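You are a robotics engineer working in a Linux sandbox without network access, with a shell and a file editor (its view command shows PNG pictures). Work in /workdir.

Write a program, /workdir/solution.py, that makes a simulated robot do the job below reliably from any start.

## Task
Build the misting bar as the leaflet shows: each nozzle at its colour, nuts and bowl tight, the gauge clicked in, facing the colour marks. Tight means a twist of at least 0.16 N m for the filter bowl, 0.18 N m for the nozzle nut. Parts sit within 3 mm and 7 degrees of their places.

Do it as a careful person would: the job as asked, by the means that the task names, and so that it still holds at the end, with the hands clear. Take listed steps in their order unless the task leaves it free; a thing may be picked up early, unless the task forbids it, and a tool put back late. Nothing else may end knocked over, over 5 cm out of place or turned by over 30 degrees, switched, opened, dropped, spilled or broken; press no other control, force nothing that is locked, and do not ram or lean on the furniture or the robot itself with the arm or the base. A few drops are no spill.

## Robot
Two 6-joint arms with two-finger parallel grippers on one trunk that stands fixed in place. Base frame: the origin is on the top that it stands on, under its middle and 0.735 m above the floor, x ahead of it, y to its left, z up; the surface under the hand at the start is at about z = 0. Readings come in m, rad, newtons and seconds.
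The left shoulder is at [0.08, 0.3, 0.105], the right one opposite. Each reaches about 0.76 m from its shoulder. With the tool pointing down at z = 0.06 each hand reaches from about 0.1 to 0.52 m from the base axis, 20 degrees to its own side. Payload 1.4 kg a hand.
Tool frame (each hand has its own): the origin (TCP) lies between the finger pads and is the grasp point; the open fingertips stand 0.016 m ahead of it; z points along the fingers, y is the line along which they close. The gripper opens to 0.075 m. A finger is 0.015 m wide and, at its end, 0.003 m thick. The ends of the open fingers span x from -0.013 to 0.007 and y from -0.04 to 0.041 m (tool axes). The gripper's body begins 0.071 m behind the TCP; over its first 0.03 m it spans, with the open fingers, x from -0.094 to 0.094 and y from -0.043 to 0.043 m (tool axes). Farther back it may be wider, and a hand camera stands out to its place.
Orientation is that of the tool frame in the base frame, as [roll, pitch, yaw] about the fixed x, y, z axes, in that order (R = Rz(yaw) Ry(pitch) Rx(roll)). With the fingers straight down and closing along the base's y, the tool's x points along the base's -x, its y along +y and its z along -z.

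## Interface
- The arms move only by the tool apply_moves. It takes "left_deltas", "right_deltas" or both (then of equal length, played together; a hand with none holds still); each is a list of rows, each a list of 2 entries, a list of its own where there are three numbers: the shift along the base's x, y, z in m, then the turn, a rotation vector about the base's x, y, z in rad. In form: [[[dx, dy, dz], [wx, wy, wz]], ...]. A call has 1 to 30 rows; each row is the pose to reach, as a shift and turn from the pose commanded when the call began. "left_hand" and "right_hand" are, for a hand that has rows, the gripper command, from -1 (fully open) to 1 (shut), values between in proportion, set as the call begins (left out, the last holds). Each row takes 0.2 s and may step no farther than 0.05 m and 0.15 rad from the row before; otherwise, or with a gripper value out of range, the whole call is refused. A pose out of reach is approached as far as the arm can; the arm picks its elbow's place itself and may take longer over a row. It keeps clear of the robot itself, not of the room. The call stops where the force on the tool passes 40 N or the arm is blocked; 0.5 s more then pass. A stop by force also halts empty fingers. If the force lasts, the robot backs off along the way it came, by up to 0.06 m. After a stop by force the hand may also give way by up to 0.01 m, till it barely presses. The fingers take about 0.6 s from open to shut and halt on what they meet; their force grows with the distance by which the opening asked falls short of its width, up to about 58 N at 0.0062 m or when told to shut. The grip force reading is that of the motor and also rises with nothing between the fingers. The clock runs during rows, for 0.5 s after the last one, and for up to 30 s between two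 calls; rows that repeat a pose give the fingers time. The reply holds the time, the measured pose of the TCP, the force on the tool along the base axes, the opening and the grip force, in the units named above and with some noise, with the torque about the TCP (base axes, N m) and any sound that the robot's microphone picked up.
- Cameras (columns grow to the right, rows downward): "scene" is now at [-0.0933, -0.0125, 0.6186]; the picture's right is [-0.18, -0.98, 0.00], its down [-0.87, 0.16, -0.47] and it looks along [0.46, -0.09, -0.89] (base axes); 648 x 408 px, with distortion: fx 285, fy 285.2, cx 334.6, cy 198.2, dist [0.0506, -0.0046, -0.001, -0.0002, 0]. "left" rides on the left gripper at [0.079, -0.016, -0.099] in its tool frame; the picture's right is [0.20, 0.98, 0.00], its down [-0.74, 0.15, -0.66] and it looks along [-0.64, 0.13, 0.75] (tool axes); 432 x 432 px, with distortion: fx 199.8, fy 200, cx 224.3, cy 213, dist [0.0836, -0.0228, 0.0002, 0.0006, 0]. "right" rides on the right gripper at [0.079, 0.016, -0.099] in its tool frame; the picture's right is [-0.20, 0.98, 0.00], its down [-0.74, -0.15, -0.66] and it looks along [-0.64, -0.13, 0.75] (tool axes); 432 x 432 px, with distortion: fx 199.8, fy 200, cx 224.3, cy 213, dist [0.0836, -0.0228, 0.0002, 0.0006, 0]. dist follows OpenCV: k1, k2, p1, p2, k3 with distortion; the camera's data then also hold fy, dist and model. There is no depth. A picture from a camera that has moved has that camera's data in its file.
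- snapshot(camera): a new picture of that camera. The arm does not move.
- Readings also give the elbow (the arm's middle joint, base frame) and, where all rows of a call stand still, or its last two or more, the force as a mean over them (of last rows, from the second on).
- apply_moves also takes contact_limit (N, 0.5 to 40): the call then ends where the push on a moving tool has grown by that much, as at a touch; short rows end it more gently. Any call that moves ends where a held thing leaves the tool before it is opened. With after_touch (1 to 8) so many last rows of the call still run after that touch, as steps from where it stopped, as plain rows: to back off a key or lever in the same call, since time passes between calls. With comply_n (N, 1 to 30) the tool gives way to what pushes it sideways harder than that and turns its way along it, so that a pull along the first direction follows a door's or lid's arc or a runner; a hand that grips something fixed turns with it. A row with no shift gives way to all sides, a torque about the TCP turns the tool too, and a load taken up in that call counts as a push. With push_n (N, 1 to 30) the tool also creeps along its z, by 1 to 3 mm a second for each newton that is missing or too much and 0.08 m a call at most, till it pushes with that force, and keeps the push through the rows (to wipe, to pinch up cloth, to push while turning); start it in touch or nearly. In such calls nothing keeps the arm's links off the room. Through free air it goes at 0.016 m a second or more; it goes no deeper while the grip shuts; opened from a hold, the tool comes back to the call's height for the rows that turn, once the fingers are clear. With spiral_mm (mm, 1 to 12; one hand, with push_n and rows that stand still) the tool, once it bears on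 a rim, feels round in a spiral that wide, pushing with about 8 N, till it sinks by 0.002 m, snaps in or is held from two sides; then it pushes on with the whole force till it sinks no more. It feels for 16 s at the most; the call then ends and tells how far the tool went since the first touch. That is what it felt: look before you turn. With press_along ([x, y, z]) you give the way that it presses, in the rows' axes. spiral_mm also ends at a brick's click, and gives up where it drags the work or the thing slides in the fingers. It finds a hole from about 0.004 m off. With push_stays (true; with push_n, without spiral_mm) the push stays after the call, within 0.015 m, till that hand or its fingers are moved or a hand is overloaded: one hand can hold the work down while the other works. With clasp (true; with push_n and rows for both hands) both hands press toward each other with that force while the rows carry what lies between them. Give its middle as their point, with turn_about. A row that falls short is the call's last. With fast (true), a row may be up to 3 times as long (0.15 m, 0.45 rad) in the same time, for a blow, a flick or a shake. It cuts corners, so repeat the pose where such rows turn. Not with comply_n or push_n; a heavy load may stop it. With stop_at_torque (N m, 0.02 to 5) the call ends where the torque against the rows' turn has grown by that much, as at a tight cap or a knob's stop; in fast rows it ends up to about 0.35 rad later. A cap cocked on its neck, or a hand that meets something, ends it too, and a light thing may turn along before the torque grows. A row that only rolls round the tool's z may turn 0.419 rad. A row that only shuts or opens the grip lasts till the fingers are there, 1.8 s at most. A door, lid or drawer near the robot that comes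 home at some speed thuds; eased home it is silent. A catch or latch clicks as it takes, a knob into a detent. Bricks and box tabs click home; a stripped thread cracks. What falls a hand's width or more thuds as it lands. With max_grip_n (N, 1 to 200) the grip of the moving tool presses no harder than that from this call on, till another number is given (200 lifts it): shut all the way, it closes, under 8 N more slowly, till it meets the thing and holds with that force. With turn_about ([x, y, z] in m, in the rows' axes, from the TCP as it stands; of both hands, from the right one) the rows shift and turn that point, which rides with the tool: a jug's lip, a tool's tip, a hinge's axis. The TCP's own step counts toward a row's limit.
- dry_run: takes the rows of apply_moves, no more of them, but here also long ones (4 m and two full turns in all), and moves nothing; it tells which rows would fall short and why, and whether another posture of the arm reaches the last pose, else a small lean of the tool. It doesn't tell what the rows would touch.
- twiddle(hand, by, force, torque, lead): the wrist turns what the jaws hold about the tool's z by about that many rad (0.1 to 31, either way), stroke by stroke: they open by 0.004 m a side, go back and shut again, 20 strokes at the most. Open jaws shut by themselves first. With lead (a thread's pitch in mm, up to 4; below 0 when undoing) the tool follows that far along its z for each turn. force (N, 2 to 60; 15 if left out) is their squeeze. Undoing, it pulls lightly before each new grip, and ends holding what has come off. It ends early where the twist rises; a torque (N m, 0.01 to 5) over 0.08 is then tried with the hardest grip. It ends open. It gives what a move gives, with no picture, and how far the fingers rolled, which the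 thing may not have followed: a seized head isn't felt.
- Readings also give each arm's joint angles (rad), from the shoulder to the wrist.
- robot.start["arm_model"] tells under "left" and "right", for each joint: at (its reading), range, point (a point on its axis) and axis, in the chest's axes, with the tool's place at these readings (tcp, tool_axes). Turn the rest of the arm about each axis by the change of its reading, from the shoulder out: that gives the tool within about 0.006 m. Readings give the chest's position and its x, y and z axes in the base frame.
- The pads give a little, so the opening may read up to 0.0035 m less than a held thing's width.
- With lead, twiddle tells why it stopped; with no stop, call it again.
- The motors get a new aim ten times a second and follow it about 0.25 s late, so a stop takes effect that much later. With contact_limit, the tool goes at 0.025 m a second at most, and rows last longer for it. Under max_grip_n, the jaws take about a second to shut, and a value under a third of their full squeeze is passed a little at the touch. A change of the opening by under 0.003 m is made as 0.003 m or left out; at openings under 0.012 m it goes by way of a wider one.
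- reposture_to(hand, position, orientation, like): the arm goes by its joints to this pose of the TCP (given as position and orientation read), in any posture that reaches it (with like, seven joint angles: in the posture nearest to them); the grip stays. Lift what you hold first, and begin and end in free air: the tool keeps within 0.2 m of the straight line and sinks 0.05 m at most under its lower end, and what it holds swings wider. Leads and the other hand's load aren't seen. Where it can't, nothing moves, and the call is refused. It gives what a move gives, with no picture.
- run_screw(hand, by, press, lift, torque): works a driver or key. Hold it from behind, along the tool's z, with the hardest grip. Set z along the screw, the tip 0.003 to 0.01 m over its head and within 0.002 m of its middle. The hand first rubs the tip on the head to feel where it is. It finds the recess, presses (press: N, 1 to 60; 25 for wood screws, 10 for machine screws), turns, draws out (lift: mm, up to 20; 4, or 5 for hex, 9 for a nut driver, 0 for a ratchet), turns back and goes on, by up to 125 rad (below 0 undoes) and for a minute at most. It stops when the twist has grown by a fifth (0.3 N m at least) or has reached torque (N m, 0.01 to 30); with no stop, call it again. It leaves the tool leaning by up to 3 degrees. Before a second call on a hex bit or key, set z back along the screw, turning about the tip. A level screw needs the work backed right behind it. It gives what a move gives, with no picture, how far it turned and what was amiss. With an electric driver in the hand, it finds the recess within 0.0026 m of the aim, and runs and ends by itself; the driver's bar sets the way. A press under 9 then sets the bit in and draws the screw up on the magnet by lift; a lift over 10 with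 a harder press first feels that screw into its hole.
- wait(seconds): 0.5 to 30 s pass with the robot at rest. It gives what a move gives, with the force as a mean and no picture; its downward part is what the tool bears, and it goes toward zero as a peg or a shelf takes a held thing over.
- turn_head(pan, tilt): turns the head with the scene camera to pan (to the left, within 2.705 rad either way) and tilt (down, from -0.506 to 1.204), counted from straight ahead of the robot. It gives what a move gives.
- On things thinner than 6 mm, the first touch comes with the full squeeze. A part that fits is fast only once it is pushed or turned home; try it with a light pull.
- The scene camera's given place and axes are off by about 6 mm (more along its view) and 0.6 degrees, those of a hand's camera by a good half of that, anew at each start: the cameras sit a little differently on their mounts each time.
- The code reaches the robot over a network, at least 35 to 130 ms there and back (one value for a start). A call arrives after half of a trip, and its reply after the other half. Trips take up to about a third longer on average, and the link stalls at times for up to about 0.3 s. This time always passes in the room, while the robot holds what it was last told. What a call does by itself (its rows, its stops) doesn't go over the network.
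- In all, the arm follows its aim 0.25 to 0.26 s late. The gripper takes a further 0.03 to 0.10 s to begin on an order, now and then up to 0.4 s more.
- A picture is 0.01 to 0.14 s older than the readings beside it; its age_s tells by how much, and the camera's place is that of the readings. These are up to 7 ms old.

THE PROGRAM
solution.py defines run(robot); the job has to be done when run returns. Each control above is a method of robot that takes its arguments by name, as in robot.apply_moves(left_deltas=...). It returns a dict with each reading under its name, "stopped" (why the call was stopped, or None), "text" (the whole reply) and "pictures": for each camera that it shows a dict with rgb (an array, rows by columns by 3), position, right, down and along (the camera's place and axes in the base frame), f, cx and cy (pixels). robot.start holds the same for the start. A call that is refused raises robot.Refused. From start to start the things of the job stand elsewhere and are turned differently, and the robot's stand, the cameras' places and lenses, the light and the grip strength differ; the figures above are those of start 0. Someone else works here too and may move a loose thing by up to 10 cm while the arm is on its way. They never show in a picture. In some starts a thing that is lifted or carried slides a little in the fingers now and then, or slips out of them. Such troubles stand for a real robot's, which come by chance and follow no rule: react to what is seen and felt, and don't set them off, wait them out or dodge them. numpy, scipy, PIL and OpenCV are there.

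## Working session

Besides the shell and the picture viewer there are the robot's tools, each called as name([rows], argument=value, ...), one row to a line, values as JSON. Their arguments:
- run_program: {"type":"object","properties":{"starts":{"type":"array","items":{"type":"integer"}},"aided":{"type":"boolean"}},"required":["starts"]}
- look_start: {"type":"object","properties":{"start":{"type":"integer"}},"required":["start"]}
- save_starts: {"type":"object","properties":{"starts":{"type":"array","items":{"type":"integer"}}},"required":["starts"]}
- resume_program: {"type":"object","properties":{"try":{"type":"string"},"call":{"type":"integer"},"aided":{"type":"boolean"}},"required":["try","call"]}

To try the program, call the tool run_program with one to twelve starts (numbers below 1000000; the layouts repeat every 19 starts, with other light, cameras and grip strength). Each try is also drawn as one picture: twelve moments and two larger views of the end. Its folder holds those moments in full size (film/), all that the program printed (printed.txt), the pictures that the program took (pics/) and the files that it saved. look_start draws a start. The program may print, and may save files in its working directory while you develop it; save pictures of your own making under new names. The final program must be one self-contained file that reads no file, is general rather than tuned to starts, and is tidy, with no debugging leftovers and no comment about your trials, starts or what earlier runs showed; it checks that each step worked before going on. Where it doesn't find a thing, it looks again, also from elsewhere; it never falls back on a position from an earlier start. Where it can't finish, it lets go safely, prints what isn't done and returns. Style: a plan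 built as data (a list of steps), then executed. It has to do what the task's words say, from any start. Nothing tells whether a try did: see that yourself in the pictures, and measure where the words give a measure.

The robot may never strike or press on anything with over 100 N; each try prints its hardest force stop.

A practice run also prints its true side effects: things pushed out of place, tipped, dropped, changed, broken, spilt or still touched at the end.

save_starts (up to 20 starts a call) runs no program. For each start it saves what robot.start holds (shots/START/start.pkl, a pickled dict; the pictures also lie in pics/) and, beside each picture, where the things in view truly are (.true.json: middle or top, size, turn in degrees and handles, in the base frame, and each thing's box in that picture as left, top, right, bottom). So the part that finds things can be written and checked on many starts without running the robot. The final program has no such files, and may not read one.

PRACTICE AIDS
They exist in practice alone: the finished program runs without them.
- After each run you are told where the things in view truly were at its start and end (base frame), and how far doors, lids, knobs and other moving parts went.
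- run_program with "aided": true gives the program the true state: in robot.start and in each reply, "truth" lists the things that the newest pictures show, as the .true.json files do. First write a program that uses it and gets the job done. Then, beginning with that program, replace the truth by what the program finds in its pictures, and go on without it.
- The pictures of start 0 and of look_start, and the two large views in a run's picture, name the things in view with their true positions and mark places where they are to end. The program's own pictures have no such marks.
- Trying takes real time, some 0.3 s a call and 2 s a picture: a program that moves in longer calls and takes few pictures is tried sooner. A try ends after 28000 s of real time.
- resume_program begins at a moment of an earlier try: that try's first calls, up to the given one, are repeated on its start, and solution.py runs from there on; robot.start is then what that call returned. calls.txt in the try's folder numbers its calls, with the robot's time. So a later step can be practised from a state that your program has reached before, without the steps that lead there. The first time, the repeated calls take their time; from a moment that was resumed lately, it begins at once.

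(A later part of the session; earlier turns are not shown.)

```bash
cd /workdir && cat src/ma_hands.py
```

```text
from m9_scout import *  # dev

# ---------------------------------------------------------------- taking and putting parts

PAD = np.array([0.001, 0, 0.01])


def moved_with(kind, tool, before, after):
    """The tool pose that holds a part at the pose after as this one holds it at the pose before."""
    centre = before.inv(tool(PAD))[2] * Z
    turn = turn_onto(before.axis, after.axis) if kind.round else after.R @ before.R.T
    return tool.turned(turn, before(centre)).shifted(after(centre) - before(centre))


class Handler(Scout):
    """Picks parts up, checks how they sit in the fingers, and puts them down or into holes."""

    @staticmethod
    def above(arm, tool, lift, rise):
        """Joint angles of the tool lifted straight up as far as it goes, and swung up to the whole rise."""
        path = arm.line(tool, tool.shifted(lift * Z))
        if not len(path):
            raise Setback(f"the {arm.hand} arm cannot reach that far")
        return np.vstack([arm.rig.swung(path[-1], PAD, tool(PAD)[2] + rise), path[::-1]])

    def withdraw(self, arm, rise):
        """Takes the hand straight up."""
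        tool = arm.tool
        if tool.p[2] > 0.07:
            self.check(arm, arm.swing(PAD, tool(PAD)[2] + rise, 0.008))
        else:
            self.check(arm, arm.follow(self.above(arm, tool, min(rise, 0.025), rise)[::-1], 0.2))

    def recheck(self, part, view):
        """Brings a part's pose up to date from a close view; a setback if it is no longer where it was."""
        bench, before, middle = self.bench, part.pose, part.middle
        world = bench.world(part)
        if bench.finder.follow_up(part, view, world) < 1.2:
            shot(view, [part], f"doubt {part.sure:.2f}", part.middle)  # dev
            again = bench.finder.identify([part.kind], middle, [view], world, 0.02)
            if again and again.sure > part.sure:
                part.pose, part.sure, part.perch = again.pose, again.sure, None
        shot(view, [part], f"recheck {part.sure:.2f}", part.middle)  # dev
        compare(f"recheck {part.sure:.2f}", part)  # dev
        if part.sure < 0.7:
            bench.parts.remove(part)
            bench.audit(view)
            raise Setback(f"the {part.kind.name} is not where it was", middle)
        bench.audit(view)
        turn = angle_between(part.pose.axis, before.axis) if part.kind.round else norm(part.pose.minus(before)[3:])
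        if norm(part.middle - middle) > 0.009 or turn > 12 * DEG or part not in bench.parts:
            raise Setback(f"the {part.kind.name} has moved", middle)

    def pick(self, arm, part, planned, width, opening):
        """Takes the part with the tool at this pose, as corrected by two last looks, and lifts it."""
        bench, kind, before = self.bench, part.kind, part.pose
        self.travel(arm, self.above(arm, planned, 0.02, 0.035)[0], opening)
        view = bench.look(arm)
        bench.calibrate(arm, [view], sigmas=(0.002,) * 3 + (0.008,) * 3)
        self.recheck(part, view)
        tool = moved_with(kind, planned, before, part.pose)
        way = self.above(arm, tool, 0.02, 0.03)
        if self.planner.room(arm, way, opening, bench.terrain(part), others=False).min() < -0.003:
            raise Setback(f"there is no room for the fingers at the {kind.name}")
        self.check(arm, arm.follow(way[:-1], 0.2))
        view, seen = bench.look(arm), part.pose
        fit = bench.finder.refine(part, [view], bench.world(part), ((4, 3), (2, 2)))
        shot(view, [part], f"last {fit.quality:.2f} {fit.count}", part.middle)  # dev
        compare(f"last {fit.quality:.2f}", part)  # dev
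        if fit.quality < 0.4:
            part.pose = seen
        tool = moved_with(kind, planned, before, part.pose)
        arm.trim(PAD, tool(PAD), 0.0011, 2)
        left = arm.sink(PAD, tool(PAD)[2])
        log("pick at", mm(arm.tool(PAD) - tool(PAD)), (rotvec(arm.tool.R @ tool.R.T) / DEG).round(1))  # dev
        held = arm.tool.inv @ part.pose
        if left < 0.003:
            arm.grip(0, 4, max_grip_n=kind.squeeze)
        log("gripped", arm.width, width)  # dev
        if not -0.004 < arm.width - width < 0.003:
            arm.grip(opening)
            self.withdraw(arm, 0.03)
            raise Setback(f"the fingers missed the {kind.name}", part.middle)
        centre, spindle = held(held.inv(PAD)[2] * Z), held.R[:, 2 if kind.round else 0]
        held = held.turned(turn_onto(spindle, unit(spindle * [1, 0, 1])), centre).shifted(-Y * centre[1])
        arm.part, arm.in_hand, arm.as_gripped, arm.holding, arm.clearest = part, held, held, arm.width, 0.85
        bench.parts.remove(part)
        part.seat = part.perch = None
        self.withdraw(arm, 0.03)
        if not self.measure_hold(arm, bench.look(arm), True):
            print(f"the {kind.name} is hard to see between the fingers")

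    def measure_hold(self, arm, view, fresh=False):
        """Measures how the part sits between the fingers. Returns whether the picture showed it.

        Unless it is fresh from the grip, a part that has moved has most likely slid along its own axis."""
        self.check(arm)
        part, tool, world, before = arm.part, arm.tool, self.bench.world(), arm.in_hand
        upward = unit(before.axis * [1, 0, 1])
        axes = tool.R @ np.array([np.cross(Y, upward), Y, upward]).T
        shifts = (0.0018, 0.0004, 0.0013) if fresh else (0.0008, 0.0004, 0.0025)
        turns = ({STRAINER: 0.06, GAUGE: 0.08}.get(part.kind, 0.015), 0.06, 0.02)

        def fitted(start, anchor):
            body = Body(part.model, tool @ start, shadowed=True)
            prior = prior_about(tool(PAD), body.pose.p, shifts + turns, axes)
            fit = fit_body(body, [view], world, prior, (4, 3, 2, 2), tool @ anchor, 1.5)
            return fit.quality * min(fit.count / 40, 1), tool.inv @ body.pose

        def moved(pose):
            return norm(pose(part.model.points) - before(part.model.points), axis=1).mean()

        quality, held = fitted(before, arm.as_gripped)
        if quality < arm.clearest - 0.1 or moved(held) > 0.002:
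            log("   doubt hold %.2f" % quality, mm(moved(held)))  # dev
            S.wide = getattr(S, "wide", 0) + 1  # dev
            starts = [before.turned(about(Y, tip * DEG), PAD).shifted(slide * MM * upward)
                      for tip in (0, -12, 12) for slide in (0, -4, 4, -8)]
            starts += [before.shifted(slide * MM * np.cross(Y, upward)) for slide in (-4, 4)]
            starts += [before.turned(about(np.cross(Y, upward), skew * DEG), PAD) for skew in (-12, 12) if part.kind is STRAINER]
            other, slid = max((fitted(start, start) for start in starts), key=lambda f: f[0] - 10 * moved(f[1]))
            if other > max(quality + 0.12, 0.5):
                quality, held, arm.as_gripped = other, slid, slid
            arm.clearest = min(arm.clearest, quality + 0.03)
        if quality > 0.35:
            arm.in_hand = held
            arm.as_gripped = held if fresh else arm.as_gripped
        part.pose = tool @ arm.in_hand
        change, S.q = held.minus(before), quality  # dev
        shot(view, [Body(part.model, part.pose, shadowed=True)], f"held {quality:.2f}", part.middle, 0.04)  # dev
        compare(f"held {quality:.2f} {mm(change[:3])} {(change[3:] / DEG).round(1)}", part)  # dev
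        return quality > 0.35

    def let_go(self, arm, pose, rise=0.03):
        """Opens the fingers, notes that the part is now at this pose, and takes the hand up."""
        part, arm.part = arm.part, None
        arm.grip(min(arm.width + 0.013, arm.OPEN))
        part.pose = pose
        self.bench.parts.append(part)
        self.withdraw(arm, rise)
        return part

    def put_pose(self, arm, station):
        tool = self.planner.put_pose(arm, station, self.bench.terrain())
        if tool is None:
            raise Setback(f"the {arm.part.kind.name} cannot be put there as it is held")
        return tool

    def put_down(self, arm, station):
        """Sets the held part on the board."""
        bench, part = self.bench, arm.part
        self.travel(arm, self.above(arm, self.put_pose(arm, station), 0.015, 0.025)[0])
        view = bench.look(arm)
        self.measure_hold(arm, view)
        tool = self.put_pose(arm, station)
        way = self.above(arm, tool, 0.015, 0.02)
        self.travel(arm, way[0])
        self.check(arm, arm.follow(way[:-1], 0.15))
        points = arm.in_hand(part.model.points)
        lowest = points[tool(points)[:, 2].argmin()]
        left = arm.sink(lowest, tool(lowest)[2] - 0.005, 1.0)
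        log("put down", mm(left - 0.005), "tip %.0f" % (angle_between((arm.tool @ arm.in_hand).axis, Z) / DEG))  # dev
        self.check(arm)
        shift = (arm.tool @ arm.in_hand)(part.model.centre) - station.pose(part.model.centre)
        self.let_go(arm, station.pose.shifted(shift * [1, 1, 0]))

    def sight_hole(self, arm, hole):
        """Measures the held part and the hole in one picture. Returns the picture and the mouth's place."""
        view = self.bench.look(arm)
        self.measure_hold(arm, view)
        seen = self.bench.sight(hole.body, view, [arm.part])
        if hole.body is self.bench.bar and (seen is None or norm(seen.pose(hole.mouth) - hole.body.pose(hole.mouth)) > 0.006):
            raise Setback("the bar has moved", bar_moved=True)
        seen = seen or hole.body
        shot(view, [arm.part, seen], "hover", seen.pose(hole.mouth), 0.03, 256)  # dev
        return view, seen.pose(hole.mouth)

    def line_up(self, arm, hole, height, offset, tolerance):
        """Hovers with the foot at this height over the hole, where a swing takes it in. Returns the mouth's place."""
        mouth = hole.body.pose(hole.mouth)
        for look in range(4):
            above = arm.tool(arm.in_hand.p)[2] - mouth[2] - height
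            if abs(above) > 0.0015:
                self.check(arm, arm.swing(arm.in_hand.p, mouth[2] + height))
                arm.rest()
            mouth = self.sight_hole(arm, hole)[1]
            miss = arm.miss(arm.in_hand.p, mouth + offset)
            log("  line up", mm(miss), mm(arm.tool(arm.in_hand.p)[2] - mouth[2]), "tip %.1f" % (arm.part.tip / DEG))  # dev
            if norm(miss) < tolerance * (1 + look / 3) or look == 3:
                break
            arm.trim(arm.in_hand.p, mouth + offset, 0.7 * tolerance)
        return mouth

    def bring_over(self, arm, station):
        """Carries the held part over a hole, so that it comes to stand as planned when it swings down to the mouth."""
        bench, hole = self.bench, station.hole
        for _ in range(3):
            mouth = hole.body.pose(hole.mouth)
            tool = self.put_pose(arm, station)
            meant, landing = tool @ arm.in_hand, arm.line(tool, tool.shifted(hole.depth * Z))[-1]
            self.travel(arm, arm.rig.swung(landing, arm.in_hand.p, mouth[2] + hole.hovers[0] + 0.01))
            view, mouth = self.sight_hole(arm, hole)
            if hole.under and bench.gone(hole.under, view, 0.4):
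                raise Setback(f"the {hole.under.kind.name} has left its place", mouth)
            landed = arm.rig.tool(arm.rig.swung(arm.links, arm.in_hand.p, mouth[2])) @ arm.in_hand
            turn = angle_between(landed.axis, meant.axis) if arm.part.kind.round else norm(landed.minus(meant)[3:])
            log("  over", mm(landed.p - mouth), "turn %.1f" % (turn / DEG), "lean %.0f" % (angle_between(meant.axis, Z) / DEG), "tool %.0f" % (angle_between(tool.axis, -Z) / DEG))  # dev
            if turn < 3 * DEG + station.slack / 3 and norm(landed.p - mouth) < 0.007:
                return

    def enter(self, arm, station, needed):
        """Feeds the held part's foot into a hole, at least this deep, by tapping until it goes in."""
        hole = station.hole
        self.bring_over(arm, station)
        for height in hole.hovers[:-1]:
            self.line_up(arm, hole, height, np.zeros(3), 0.0015)
        for tap in range(9):
            offset = about(Z, 2.4 * tap) @ X * 0.75 * hole.play * np.sqrt(max(tap - 1, 0))
            mouth = self.line_up(arm, hole, hole.hovers[-1], offset, 0.62 * hole.play)
            sunk = hole.depth + 0.001 - arm.sink(arm.in_hand.p, mouth[2] - hole.depth - 0.001)
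            log("  tap", tap, "sunk", mm(sunk), mm(arm.tool(arm.in_hand.p) - mouth), "bearing %.1f" % arm.bearing)  # dev
            self.check(arm)
            if sunk > needed:
                self.sight_hole(arm, hole)  # dev
                return
            view, mouth = self.sight_hole(arm, hole)
            foot = arm.tool(arm.in_hand.p)
            along = (foot - view.pose.p) * (mouth[2] - foot[2]) / (foot - view.pose.p)[2]
            log("  touch", mm(foot - mouth), mm(along))  # dev
            if norm(along) < 0.006 and len(hole.hovers) == 1 and hole.body is self.bench.bar:
                arm.in_hand = arm.as_gripped = arm.in_hand.shifted(along @ arm.tool.R)
        self.withdraw(arm, hole.hovers[0] + 0.01)
        raise Setback(f"the {arm.part.kind.name} does not go in")

    def set_aside(self, arm, station):
        """Leaves the held part at a station on its way."""
        if station.hole:
            self.enter(arm, station, 0.6 * station.hole.depth - 0.009 * np.sin(station.slack))
            self.let_go(arm, station.pose)
        else:
            self.put_down(arm, station)

    def fetch(self, part, goal, shunned):
        """Returns the arm that holds the part fit for the goal, after putting it down and taking it anew if need be."""
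        for _ in range(6):
            way = self.planner.way(part, goal, self.bench.waystations(part), self.bench.terrain(part), shunned)
            if way is None:
                self.bench.parts.remove(part)
                raise Setback(f"there is no way to take the {part.kind.name}", part.middle)
            arm, tool, width, opening, station = way
            log("--- leg", arm.hand, "tilt %.0f" % (grasps_of(part.kind).tilt[S.grasp[0]] / DEG), "style", grasps_of(part.kind).style[S.grasp[0]], S.grasp[1:], "total %.1f" % S.total, arm.rig.joints(tool).round(2), "goal" if station is goal else (mm(station.pose.p), bool(station.hole)))  # dev
            shunned.append((arm, tool))
            self.pick(arm, part, tool, width, opening)
            if station is goal:
                return arm
            self.set_aside(arm, station)
            shunned.clear()
        raise Setback(f"the {part.kind.name} does not come to lie as needed")

    def inspect(self, arm, part, seat):
        """Where a part that was left at this seat on the bar really is, in the bar's frame, as seen from two sides."""
        bench = self.bench
        views = [bench.look(arm)]
        views += filter(None, [self.look_at(part.middle, views, [arm])])
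        for view in views:
            seen = bench.sight(bench.bar, view)
            if seen is None:
                raise Setback("the bar has moved", bar_moved=True)
            view.carry(bench.bar.pose @ seen.pose.inv @ view.pose)
        fits = []
        for rise in (0, 0.004, 0.009):
            part.pose = bench.bar.pose @ seat.shifted(rise * Z)
            prior = stiffness((0.0015, 0.0015, 0.004, 0.06, 0.06, 0.2))
            fits.append((fit_body(part, views, bench.world(), prior, (5, 3, 2, 2), gap=1.5).quality - 10 * rise, part.pose))
        quality, part.pose = max(fits, key=lambda f: f[0])
        for view in views:  # dev
            shot(view, [part], f"inspect {quality:.2f}", part.middle)  # dev
        compare(f"inspect {quality:.2f} {mm((bench.bar.pose.inv @ part.pose).p - seat.p)}", part)  # dev
        if quality < 0.35:
            bench.parts.remove(part)
            bench.audit(views[-1])
            raise Setback(f"the {part.kind.name} is not in its place", part.middle)
        return bench.bar.pose.inv @ part.pose

    def come_over(self, arm, part, tools, opening):
        """Brings the hand over a part on the bar. Returns the tool poses as corrected by a look at the bar."""
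        bench = self.bench
        self.make_way(arm, arm.rig.joints(tools))
        self.travel(arm, self.above(arm, tools[0], 0, 0.04)[0], opening)
        seen = bench.sight(bench.bar, bench.look(arm))
        if seen is None or norm(seen.pose(part.seat.p) - bench.bar.pose(part.seat.p)) > 0.006:
            raise Setback("the bar has moved", bar_moved=True)
        return tools.shifted(seen.pose(part.seat.p) - bench.bar.pose(part.seat.p))

    def turn(self, arm, part, tools, strokes, squeeze, pace, torque):
        """Turns a part with up to this many strokes through the tool poses. Returns whether the torque ended one."""
        width = part.kind.turning[0] * MM
        tools = self.come_over(arm, part, tools, width + 0.014)
        path, start, stopped = arm.rig.joints(tools), tools[0](PAD), None
        for stroke in range(strokes):
            self.check(arm, arm.follow(path[::-1] if stroke else path[:1], 1.0 if stroke else 0.2))
            log("  at", mm(arm.tool(PAD) - start))  # dev
            arm.trim(PAD, start, 0.002, 1)
            if abs(arm.tool(PAD)[2] - start[2]) > 0.003:
                arm.swing(PAD, start[2])
            arm.grip(0, 3, max_grip_n=squeeze)
            held = -0.004 < arm.width - width < 0.003
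            w, q0 = arm.width, arm.tool  # dev
            if held:
                stopped = arm.follow(path, pace, (-2.5 * Z, PAD), stop_at_torque=torque)
            log("  stroke", stroke, squeeze, w, arm.width, "turned %.0f" % (-rotvec(arm.tool.R @ q0.R.T)[2] / DEG % 360), mm(arm.tool(PAD) - tools[-1](PAD)), arm.force, arm.moment, stopped)  # dev
            arm.grip(width + 0.014)
            if stopped or not held:
                break
        self.withdraw(arm, 0.04)
        if not held:
            raise Setback(f"the fingers missed the {part.kind.name}", part.middle)
        return bool(stopped) and ("torque" in stopped or "twist" in stopped)

    def screw(self, part, torque):
        """Runs a part down its thread with a light grip, then tightens it slowly to this torque. Returns the arm."""
        bench, squeeze = self.bench, part.kind.turning[2]
        stroke = self.planner.stroke(part.kind, bench.bar.pose(part.seat.p) - 0.003 * Z, bench.terrain(part))
        if stroke is None:
            raise Setback(f"there is no room to turn the {part.kind.name}")
        arm, tools = stroke
        count = len(tools.p)
        log("stroke", arm.hand, 5 * count, "tilt %.0f" % (angle_between(tools.axis[0], -Z) / DEG))  # dev
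        for _ in range(4):
            if not self.turn(arm, part, tools, 330 // count + 1, squeeze, 1.0, 0.14):
                break
            if self.turn(arm, part, tools[max(count // 2 - 5, 0):][:10], 1, 1.6 * squeeze, 0.2, torque):
                return arm
        raise Setback(f"the {part.kind.name} does not come tight", part.middle)

    def bear_down(self, arm, point, forces):
        """Presses a point of the tool straight down, harder and harder, until there is a click."""
        arm.clicked = False
        top = arm.tool(point)  # dev
        for force in forces:
            stopped = arm.send(np.tile(arm.q + arm.strain(arm.q, -force * Z, point), (2, 1)))
            log("  push", force, mm(arm.tool(point) - top), arm.force, arm.clicked)  # dev
            if stopped or arm.clicked:
                break
        arm.rest()
        return arm.clicked

    def push_in(self, arm, pose):
        """Turns the held part in its socket to face like this pose and pushes it in. Returns whether it clicked."""
        tool, foot = arm.tool, arm.in_hand.p
        turn = pose.minus(tool @ arm.in_hand)[5]
        log("  facing %.1f" % (turn / DEG))  # dev
        if abs(turn) > 1.5 * DEG:
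            self.check(arm, arm.follow(arm.line(tool, tool.turned(about(Z, turn), tool(foot))), 0.15))
        arm.grip(0, 2, max_grip_n=55)
        return self.bear_down(arm, foot, np.arange(8, 25, 4))

    def press(self, part):
        """Presses on the gauge's rim with both fingertips until it clicks in. Returns the arm."""
        bench, opening, tips = self.bench, 0.022, np.array([0.001, 0, 0.016])
        R = np.array([about(Z, spin * DEG) @ about(Y, tilt * DEG) @ DOWN for spin in (0, 180) for tilt in range(-30, 31, 5)])
        tools = bench.bar.pose @ part.seat @ Pose(0.062 * Z - R @ tips, R)
        costs = np.array([self.planner.rate(arm, tools, np.full(len(R), opening), Station(None, 0.0, gap=0.0),
                                            bench.terrain(part)) for arm in self.arms])
        if costs.min() == np.inf:
            raise Setback("the gauge's top is out of reach")
        a, best = np.unravel_index(costs.argmin(), costs.shape)
        arm = self.arms[a]
        rim = self.come_over(arm, part, tools[[best]], opening)[0](tips)
        self.check(arm, arm.swing(tips, rim[2] + 0.008))
        arm.trim(tips, rim, 0.0012)
        left = arm.sink(tips, rim[2] - 0.006)
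        log("  on rim", mm(arm.tool(tips) - rim))  # dev
        clicked = left > 0.002 and self.bear_down(arm, tips, np.arange(12, 37, 4))
        self.withdraw(arm, 0.035)
        if not clicked:
            raise Setback("the gauge does not click in", part.middle)
        return arm
```

```bash
cd /workdir && cat src/mb_job.py src/m9_scout.py
```

```text
from ma_hands import *  # dev
import traceback  # dev

# ---------------------------------------------------------------- the plan and its execution

@dataclass(eq=False)
class Step:
    """One part to be fitted. Heights are those of its foot over the table, in mm.

    y: its port along the bar. mouth: where it enters. release: where it is let go. rest: where it then stays.
    home: where it is when fastened. torque: the twist with which it is screwed down; without, it is clicked in.
    hovers: the heights over the mouth at which it is lined up. tilt: how far the tool may lean from its axis.
    under: the step whose part lies beneath it."""
    name: str
    kind: Kind
    y: float
    mouth: float
    release: float
    rest: float
    home: float = None
    torque: float = 0.0
    hovers: tuple = (4,)
    tilt: float = 50
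    under: "Step" = None
    part: Part = None
    fastened: bool = False
    setbacks: int = 0

    def seat(self, height):
        return Pose(np.array([0, self.y, height]) * MM)

    def station(self, bench):
        under = self.under and self.under.part
        centre = under.seat.p if under and under.kind is STRAINER else self.seat(0).p
        hole = Hole(bench.bar, np.r_[centre[:2], self.mouth * MM], (self.mouth - self.release) * MM,
                    tuple(height * MM for height in self.hovers), under=under)
        return Station(bench.bar.pose @ Pose(hole.mouth - hole.depth * Z), hole.depth, tilt=self.tilt * DEG, gap=0.011, hole=hole)


def make_plan(marks):
    """The leaflet's steps in their order. marks: the colours of the marks from the filter's end on."""
    screen = Step("screen in the filter head", SCREEN, FILTER_Y, PORT_TOP, 69, 68.5)
    bowl = Step("bowl screwed over the screen", BOWL, FILTER_Y, PORT_TOP, 75, 76.5, 69.5, 0.3, (47, 6), 20, screen)
    strainers = [Step(f"strainer in the {colour} port", STRAINER, y, PORT_TOP, 68, 62.5) for colour, y in zip(marks, PORT_Y)]
    nozzles = [Step(f"{colour} nozzle on its strainer", NOZZLES[colour], step.y, 83.2, 79.5, 79.5, tilt=35, under=step)
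               for colour, step in zip(marks, strainers)]
    nuts = [Step(f"nut screwed over the {colour} nozzle", NUT, step.y, PORT_TOP, 75.5, 75.5, 68.7, 0.3, (35, 13), 25, step)
            for colour, step in zip(marks, nozzles)]
    gauge = Step("gauge clicked in, facing the marks", GAUGE, GAUGE_Y, GAUGE_TOP, 65, 63, 62.5, tilt=35)
    return [screen, bowl, *strainers, *nozzles, *nuts, gauge]


class Job(Handler):
    """Carries the steps out, and tries each again from what the cameras show when it fails."""

    ATTEMPTS = 10

    def __init__(self, robot):
        super().__init__(robot)
        self.plan, self.setback, self.last_seen, self.shunned = [], None, None, []

    def seated(self, step):
        return step.part in self.bench.parts and step.part.seat is not None

    def done(self, step):
        return self.seated(step) and (step.fastened or not step.home)

    def loose_part(self, step):
        """The loose part of the step's kind that lies best, looked for anew if none is known."""
        for search in (False, True):
            if search:
                self.search_again(step.kind, self.last_seen)
            parts = [part for part in self.bench.parts if part.kind is step.kind and not part.seat]
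            if parts:
                goal = self.bench.bar.pose(step.seat(step.rest).p)
                return min(parts, key=lambda part: norm(part.middle - goal) + 0.1 * part.tip)
        raise Setback(f"the {step.kind.name} is nowhere to be seen")

    def approve(self, arm, step, height, leeway):
        """Sees that the step's part sits at this height, give or take the leeway, and notes its seat."""
        part, wanted = step.part, step.seat(height)
        part.seat = None
        seat = self.inspect(arm, part, wanted)
        off, part.perch = seat.minus(wanted), part.pose
        if norm(off[:2]) > 0.0025 or abs(off[2]) > leeway or norm(off[3:5] if part.kind.round else off[3:]) > 6.5 * DEG:
            step.fastened = False
            raise Setback(f"the {step.kind.name} does not sit right", part.middle)
        part.seat = wanted.shifted(np.clip(off[:3], -0.0006, 0.0006) * [1, 1, 0])
        self.bench.move_bar(self.bench.bar.pose)

    def fit(self, step):
        """Brings a part to its seat."""
        bench, goal = self.bench, step.station(self.bench)
        arm = self.fetch(self.loose_part(step), goal, self.shunned)
        self.enter(arm, goal, min(0.7 * goal.hole.depth, 0.005) - 0.003 * bool(step.torque))
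        step.fastened = step.kind is GAUGE and self.push_in(arm, goal.pose)
        step.part = self.let_go(arm, bench.bar.pose @ step.seat(step.rest), 0.035)
        self.approve(arm, step, step.rest, 0.008 if step.torque else 0.0025)

    def fasten(self, step):
        """Screws or presses a part home."""
        arm = self.screw(step.part, step.torque) if step.torque else self.press(step.part)
        step.fastened = True
        self.approve(arm, step, step.home, 0.003)

    def put_away(self, arm):
        """Sets down what the hand holds, at the first free place where it can."""
        standing, lying = self.bench.waystations(arm.part)
        stations = [Station(each.pose, slack=slack) for slack in (10 * DEG, 45 * DEG, 90 * DEG)
                    for each in standing + lying if not each.hole]
        station = next((each for each in stations if self.planner.put_pose(arm, each, self.bench.terrain())), None)
        if station is None:
            raise Setback(f"there is no place to put the {arm.part.kind.name}")
        self.put_down(arm, station)

    def recover(self, setback):
        """Frees the hands and finds the bar again if it is in doubt."""
        self.last_seen = setback.place
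        for arm in self.arms:
            if self.planner.room(arm, arm.links[None], arm.width, self.bench.terrain(), self.load(arm), False)[0] < 0.004:
                self.withdraw(arm, 0.035)
        if setback.bar_moved:
            self.follow_bar()
        for arm in self.arms:
            if arm.part:
                self.put_away(arm)

    def attempt(self, name, action):
        """Recovers from the last setback, if any, and does the action. Returns whether that went well."""
        try:
            if self.setback and self.plan:
                self.recover(self.setback)
            self.setback = None
            checkpoint(self, name)  # dev
            action()
        except (Setback, self.robot.Refused, ValueError, LookupError) as error:
            self.setback = error if isinstance(error, Setback) else Setback(str(error))
            log("!!!", error if isinstance(error, Setback) else traceback.format_exc())  # dev
            print(f"{name}: {error}")
        return self.setback is None

    def prepare(self):
        """Looks the bench over and makes the plan."""
        if any(self.attempt("survey", self.survey) for _ in range(3)):
            self.plan = make_plan(self.bench.marks)

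    def work(self):
        """Goes on with the first step that is not done, until all are or one keeps failing."""
        while (step := next((step for step in self.plan if not self.done(step)), None)) and step.setbacks < self.ATTEMPTS:
            if self.attempt(step.name, lambda: (self.fasten if self.seated(step) else self.fit)(step)):
                self.shunned.clear()
            else:
                step.setbacks += 1

    def finish(self):
        """Sets down whatever is still held, raises the hands clear and tells what is not done."""
        for arm in self.arms if self.bench.bar else ():
            any(self.attempt("clearing the hands", lambda: self.retire(arm)) for _ in range(3))
        undone = [step.name for step in self.plan if not self.done(step)] if self.plan else ["any of the steps"]
        print("Not done: " + "; ".join(undone) if undone else "The misting bar is built.")


def run(robot):
    cv2.setNumThreads(1)
    job = Job(robot)
    job.prepare()
    job.work()
    job.finish()
from m8_bench import *  # dev

# ---------------------------------------------------------------- moving about and looking for things

class Scout:
    """Takes the hands from place to place and to where their cameras show what is needed."""

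    def __init__(self, robot):
        self.robot = robot
        self.arms = [Arm(robot, hand) for hand in SIDE]
        self.bench, self.planner = Bench(robot, self.arms), Planner(self.arms)
        self.lookouts = self.planner.lookouts
        S.bench = self.bench  # dev

    @staticmethod
    def load(arm):
        return arm.in_hand(arm.part.model.points[::2]) if arm.part else None

    @staticmethod
    def check(arm, stopped=None):
        """Raises a setback if the arm has lost what it held or was stopped."""
        if arm.part and (stopped and "left" in stopped or arm.width < arm.holding - 0.006):
            name, arm.part = arm.part.kind.name, None
            raise Setback(f"the {name} slipped out of the fingers", arm.tool.p)
        if stopped:
            raise Setback(f"the {arm.hand} arm was stopped: {stopped}")

    def go(self, arm, goal, width=None):
        """Takes the arm to these joint angles by a clear way. Returns whether there was one."""
        if not arm.aim_known:
            arm.anchor()
        route = self.planner.route(arm, goal, max(width or 0, arm.width), self.bench.terrain(), self.load(arm))
        if route is not None:
            self.check(arm, arm.follow(route, 0.9, width=width))
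        return route is not None

    def retire(self, arm, postures=()):
        """Raises the arm out of the way, and most of all out of the way of these postures of the other arm."""
        other = self.planner.other(arm)
        apart = np.min([self.planner.apart(arm, HOMES, other, q) for q in [other.q, *postures]], 0)
        room = self.planner.room(arm, HOMES, arm.width, self.bench.terrain(), self.load(arm))
        order = np.argsort(-np.minimum(apart, 0.1), kind="stable")
        for home in HOMES[order[room[order] > 0.007]]:
            if abs(arm.q - home).max() < 0.05 or self.go(arm, home):
                return
        raise Setback(f"the {arm.hand} arm cannot get out of the way")

    def make_way(self, arm, postures, distance=0.08):
        """Sends the other arm aside if it is nearer than this to any of these postures of the arm."""
        other = self.planner.other(arm)
        if self.planner.apart(arm, postures, other, other.q).min() < distance:
            self.retire(other, postures)

    def travel(self, arm, goal, width=None):
        """Takes the arm to these joint angles, after sending the other arm aside if need be."""
        for distance in (0.08, np.inf):
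            self.make_way(arm, np.linspace(arm.q, goal, 7), distance)
            if self.go(arm, goal, width):
                return
        raise Setback(f"no clear way for the {arm.hand} arm")

    def look_from_best(self, worths):
        """Takes a picture from the clear lookout that is worth most, less the way there; None if there is none."""
        offers, most = [], max(worth.max() for worth in worths.values())
        for arm, worth in worths.items():
            q = self.lookouts[arm]
            score = worth - 0.06 * most * abs(q - arm.q).max(1)
            order = np.argsort(-score)[:200]
            room = self.planner.room(arm, q[order], arm.OPEN, self.bench.terrain(), others=False)
            offers += [(score[i], arm, q[i]) for i in order[(room > 0.016) & (worth[order] > 0)][:2]]
        for _, arm, q in sorted(offers, key=lambda offer: -offer[0]):
            try:
                self.travel(arm, q, arm.OPEN)
                return self.bench.look(arm)
            except Setback as setback:
                print(setback)
        return None

    def look_at(self, point, unlike=(), arms=None):
        """A close picture of a point, from another side than these views."""
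        worths = {}
        for arm in arms or self.arms:
            cameras = arm.rig.camera(self.lookouts[arm])
            worths[arm] = self.bench.sharpness(arm, cameras, point[None])[:, 0] * (1.3 - 2 * norm(cameras.p - point, axis=1))
            for view in unlike:
                worths[arm] *= np.clip(angle_between(cameras.p - point, view.pose.p - point) / (45 * DEG), 0.05, 1)
        return self.look_from_best(worths)

    def spot_bar(self):
        """The bar and its marks as the head sees them, after moving the arms and the head if need be."""
        found = find_bar(self.bench.overview())
        for pan, tilt in ((0, 1.1), (0.45, 1.0), (-0.3, 1.0), (0.2, 0.85)):
            if found:
                break
            for arm in self.arms:
                if self.bench.bar:
                    self.retire(arm)
                else:
                    arm.anchor(HOMES[0])
            self.robot.turn_head(pan=pan, tilt=tilt)
            found = find_bar(self.bench.overview())
        if not found:
            raise Setback("the bar is not in sight", bar_moved=True)
        log("bar", mm(found[0].pose.p), rotvec(found[0].pose.R) / DEG, found[1])  # dev
        return found

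    def follow_bar(self):
        """Finds the bar again on its board, first from the head and then from close by."""
        bench, views = self.bench, []
        for arm in self.arms:
            self.retire(arm)
        bench.move_bar(self.spot_bar()[0].pose)
        for _ in range(2):
            views += filter(None, [self.look_at(bench.bar.pose(np.array([-0.02, 0, 0.05])), views,
                                                [arm for arm in self.arms if not arm.part])])
        bar = Body(bench.bar.model, bench.bar.pose)
        fit = fit_body(bar, views, bench.world(), stiffness([0.01, 0.01, 1e-5, 1e-4, 1e-4, 0.1]), (14, 10, 6, 4, 3, 2))
        if fit.quality > 0.45:
            bench.move_bar(bar.pose)

    def ground(self):
        """Points all over the table where a part may lie, and how likely each is."""
        grid = np.array(list(itertools.product(range(-400, 200, 30), range(-470, 510, 30), [15]))) * MM
        ground = self.bench.board.pose(grid)
        free = Terrain(self.bench.fixtures).under(ground) < 0.03
        return ground[free], np.where((grid[free, 0] > -0.26) & (abs(grid[free, 1]) < 0.48), 1.0, 0.15)

    def shown(self, view, ground):
        """How well the view shows each point of the ground."""
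        rays = ground - view.pose.p
        open_ = view.cast(self.bench.world() + view.robot, unit(rays))[0] > norm(rays, axis=1) - 0.015
        return self.bench.sharpness(view.arm, view.pose[None], ground)[0] * open_

    def novelty(self, arm, views):
        """How unlike the postures of these views each lookout is."""
        novelty = np.ones(len(self.lookouts[arm]))
        for view in views:
            if view.arm is arm:
                off = (self.lookouts[arm] - view.links) / [0.6, 0.8, 0.8, 0.6, 0.5, 1.2]
                novelty *= 1 - 0.9 * np.exp(-(off**2).sum(1))
        return novelty

    def survey(self):
        """Calibrates each arm on the bar, then looks over the whole bench for the parts."""
        bench = self.bench
        bench.lay_out(*self.spot_bar())
        for arm in self.arms:
            arm.sightings.clear()
        along_bar = bench.bar.pose(np.array(list(itertools.product((-35, 10), range(-190, 190, 30), [50]))) * MM)
        views, (ground, unseen) = [], self.ground()
        for arm in self.arms:
            q = self.lookouts[arm]
            cameras, height = arm.rig.camera(q), forward(arm.hand, q).p[:, 2]
            of_bar, of_ground = (bench.sharpness(arm, cameras, points) for points in (along_bar, ground))
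            own = np.clip(0.6 + 4 * SIDE[arm.hand] * ground[:, 1], 0, 1)
            for _ in range(14):
                if len(arm.sightings) < 5:
                    worth = of_bar.mean(1) * (height > (0.125 if arm.sightings else 0.17)) * self.novelty(arm, views)
                else:
                    worth = of_ground @ np.float32(unseen * own) * self.novelty(arm, views)
                    if worth.max() < 4:
                        break
                view = self.look_from_best({arm: worth})
                if view:
                    views.append(view)
                    bench.calibrate(arm, [view], 32 if len(arm.sightings) < 3 else 12)
                    unseen *= 1 - self.shown(view, ground)
            bench.calibrate(arm, [view for view in views if view.arm is arm])
            if len(arm.sightings) < 4:
                raise Setback(f"the {arm.hand} arm could not be calibrated")
            log("rig", arm.rig.x[:6] / DEG, mm(arm.rig.x[6:12]), arm.rig.x[12:15] / DEG, mm(arm.rig.x[15:18]))  # dev
        self.search(KIT, ground, unseen, views, bench.discover(views), 10)
        bench.floor = 0.0

    def search(self, kinds, ground, unseen, views, doubtful, looks):
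        """Looks at doubtful finds and at the unseen ground until no part of these kinds is missing."""
        bench, examined = self.bench, []
        sight = functools.lru_cache(None)(lambda arm: bench.sharpness(arm, arm.rig.camera(self.lookouts[arm]), ground))
        for _ in range(looks):
            wanted = [kind for kind in bench.missing() if kind in kinds]
            log("missing", [k.name for k in wanted], len(doubtful))  # dev
            if not wanted:
                return
            doubtful = [part for part in doubtful
                        if part.kind in wanted and sum(norm(part.middle - place) < 0.02 for place in examined) < 2]
            if doubtful:
                examined.append(doubtful.pop(0).middle)
                view = self.look_at(examined[-1], bench.sides(examined[-1], views, bench.world())[:2])
            else:
                view = self.look_from_best({arm: sight(arm) @ np.float32(unseen) * self.novelty(arm, views)
                                            for arm in self.arms})
            if view:
                unseen = unseen * (1 - 0.9 * self.shown(view, ground))
                doubtful = bench.discover([view], views) + doubtful
                views = views[-20:] + [view]

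    def search_again(self, kind, place=None):
        """Looks for a part that has gone missing, first around the place where it was last seen."""
        ground, unseen = self.ground()
        if place is not None:
            unseen = unseen * (0.1 + 1 / (1 + (norm((ground - place)[:, :2], axis=1) / 0.09) ** 4))
        self.search([kind], ground, unseen, [], [], 30)
```

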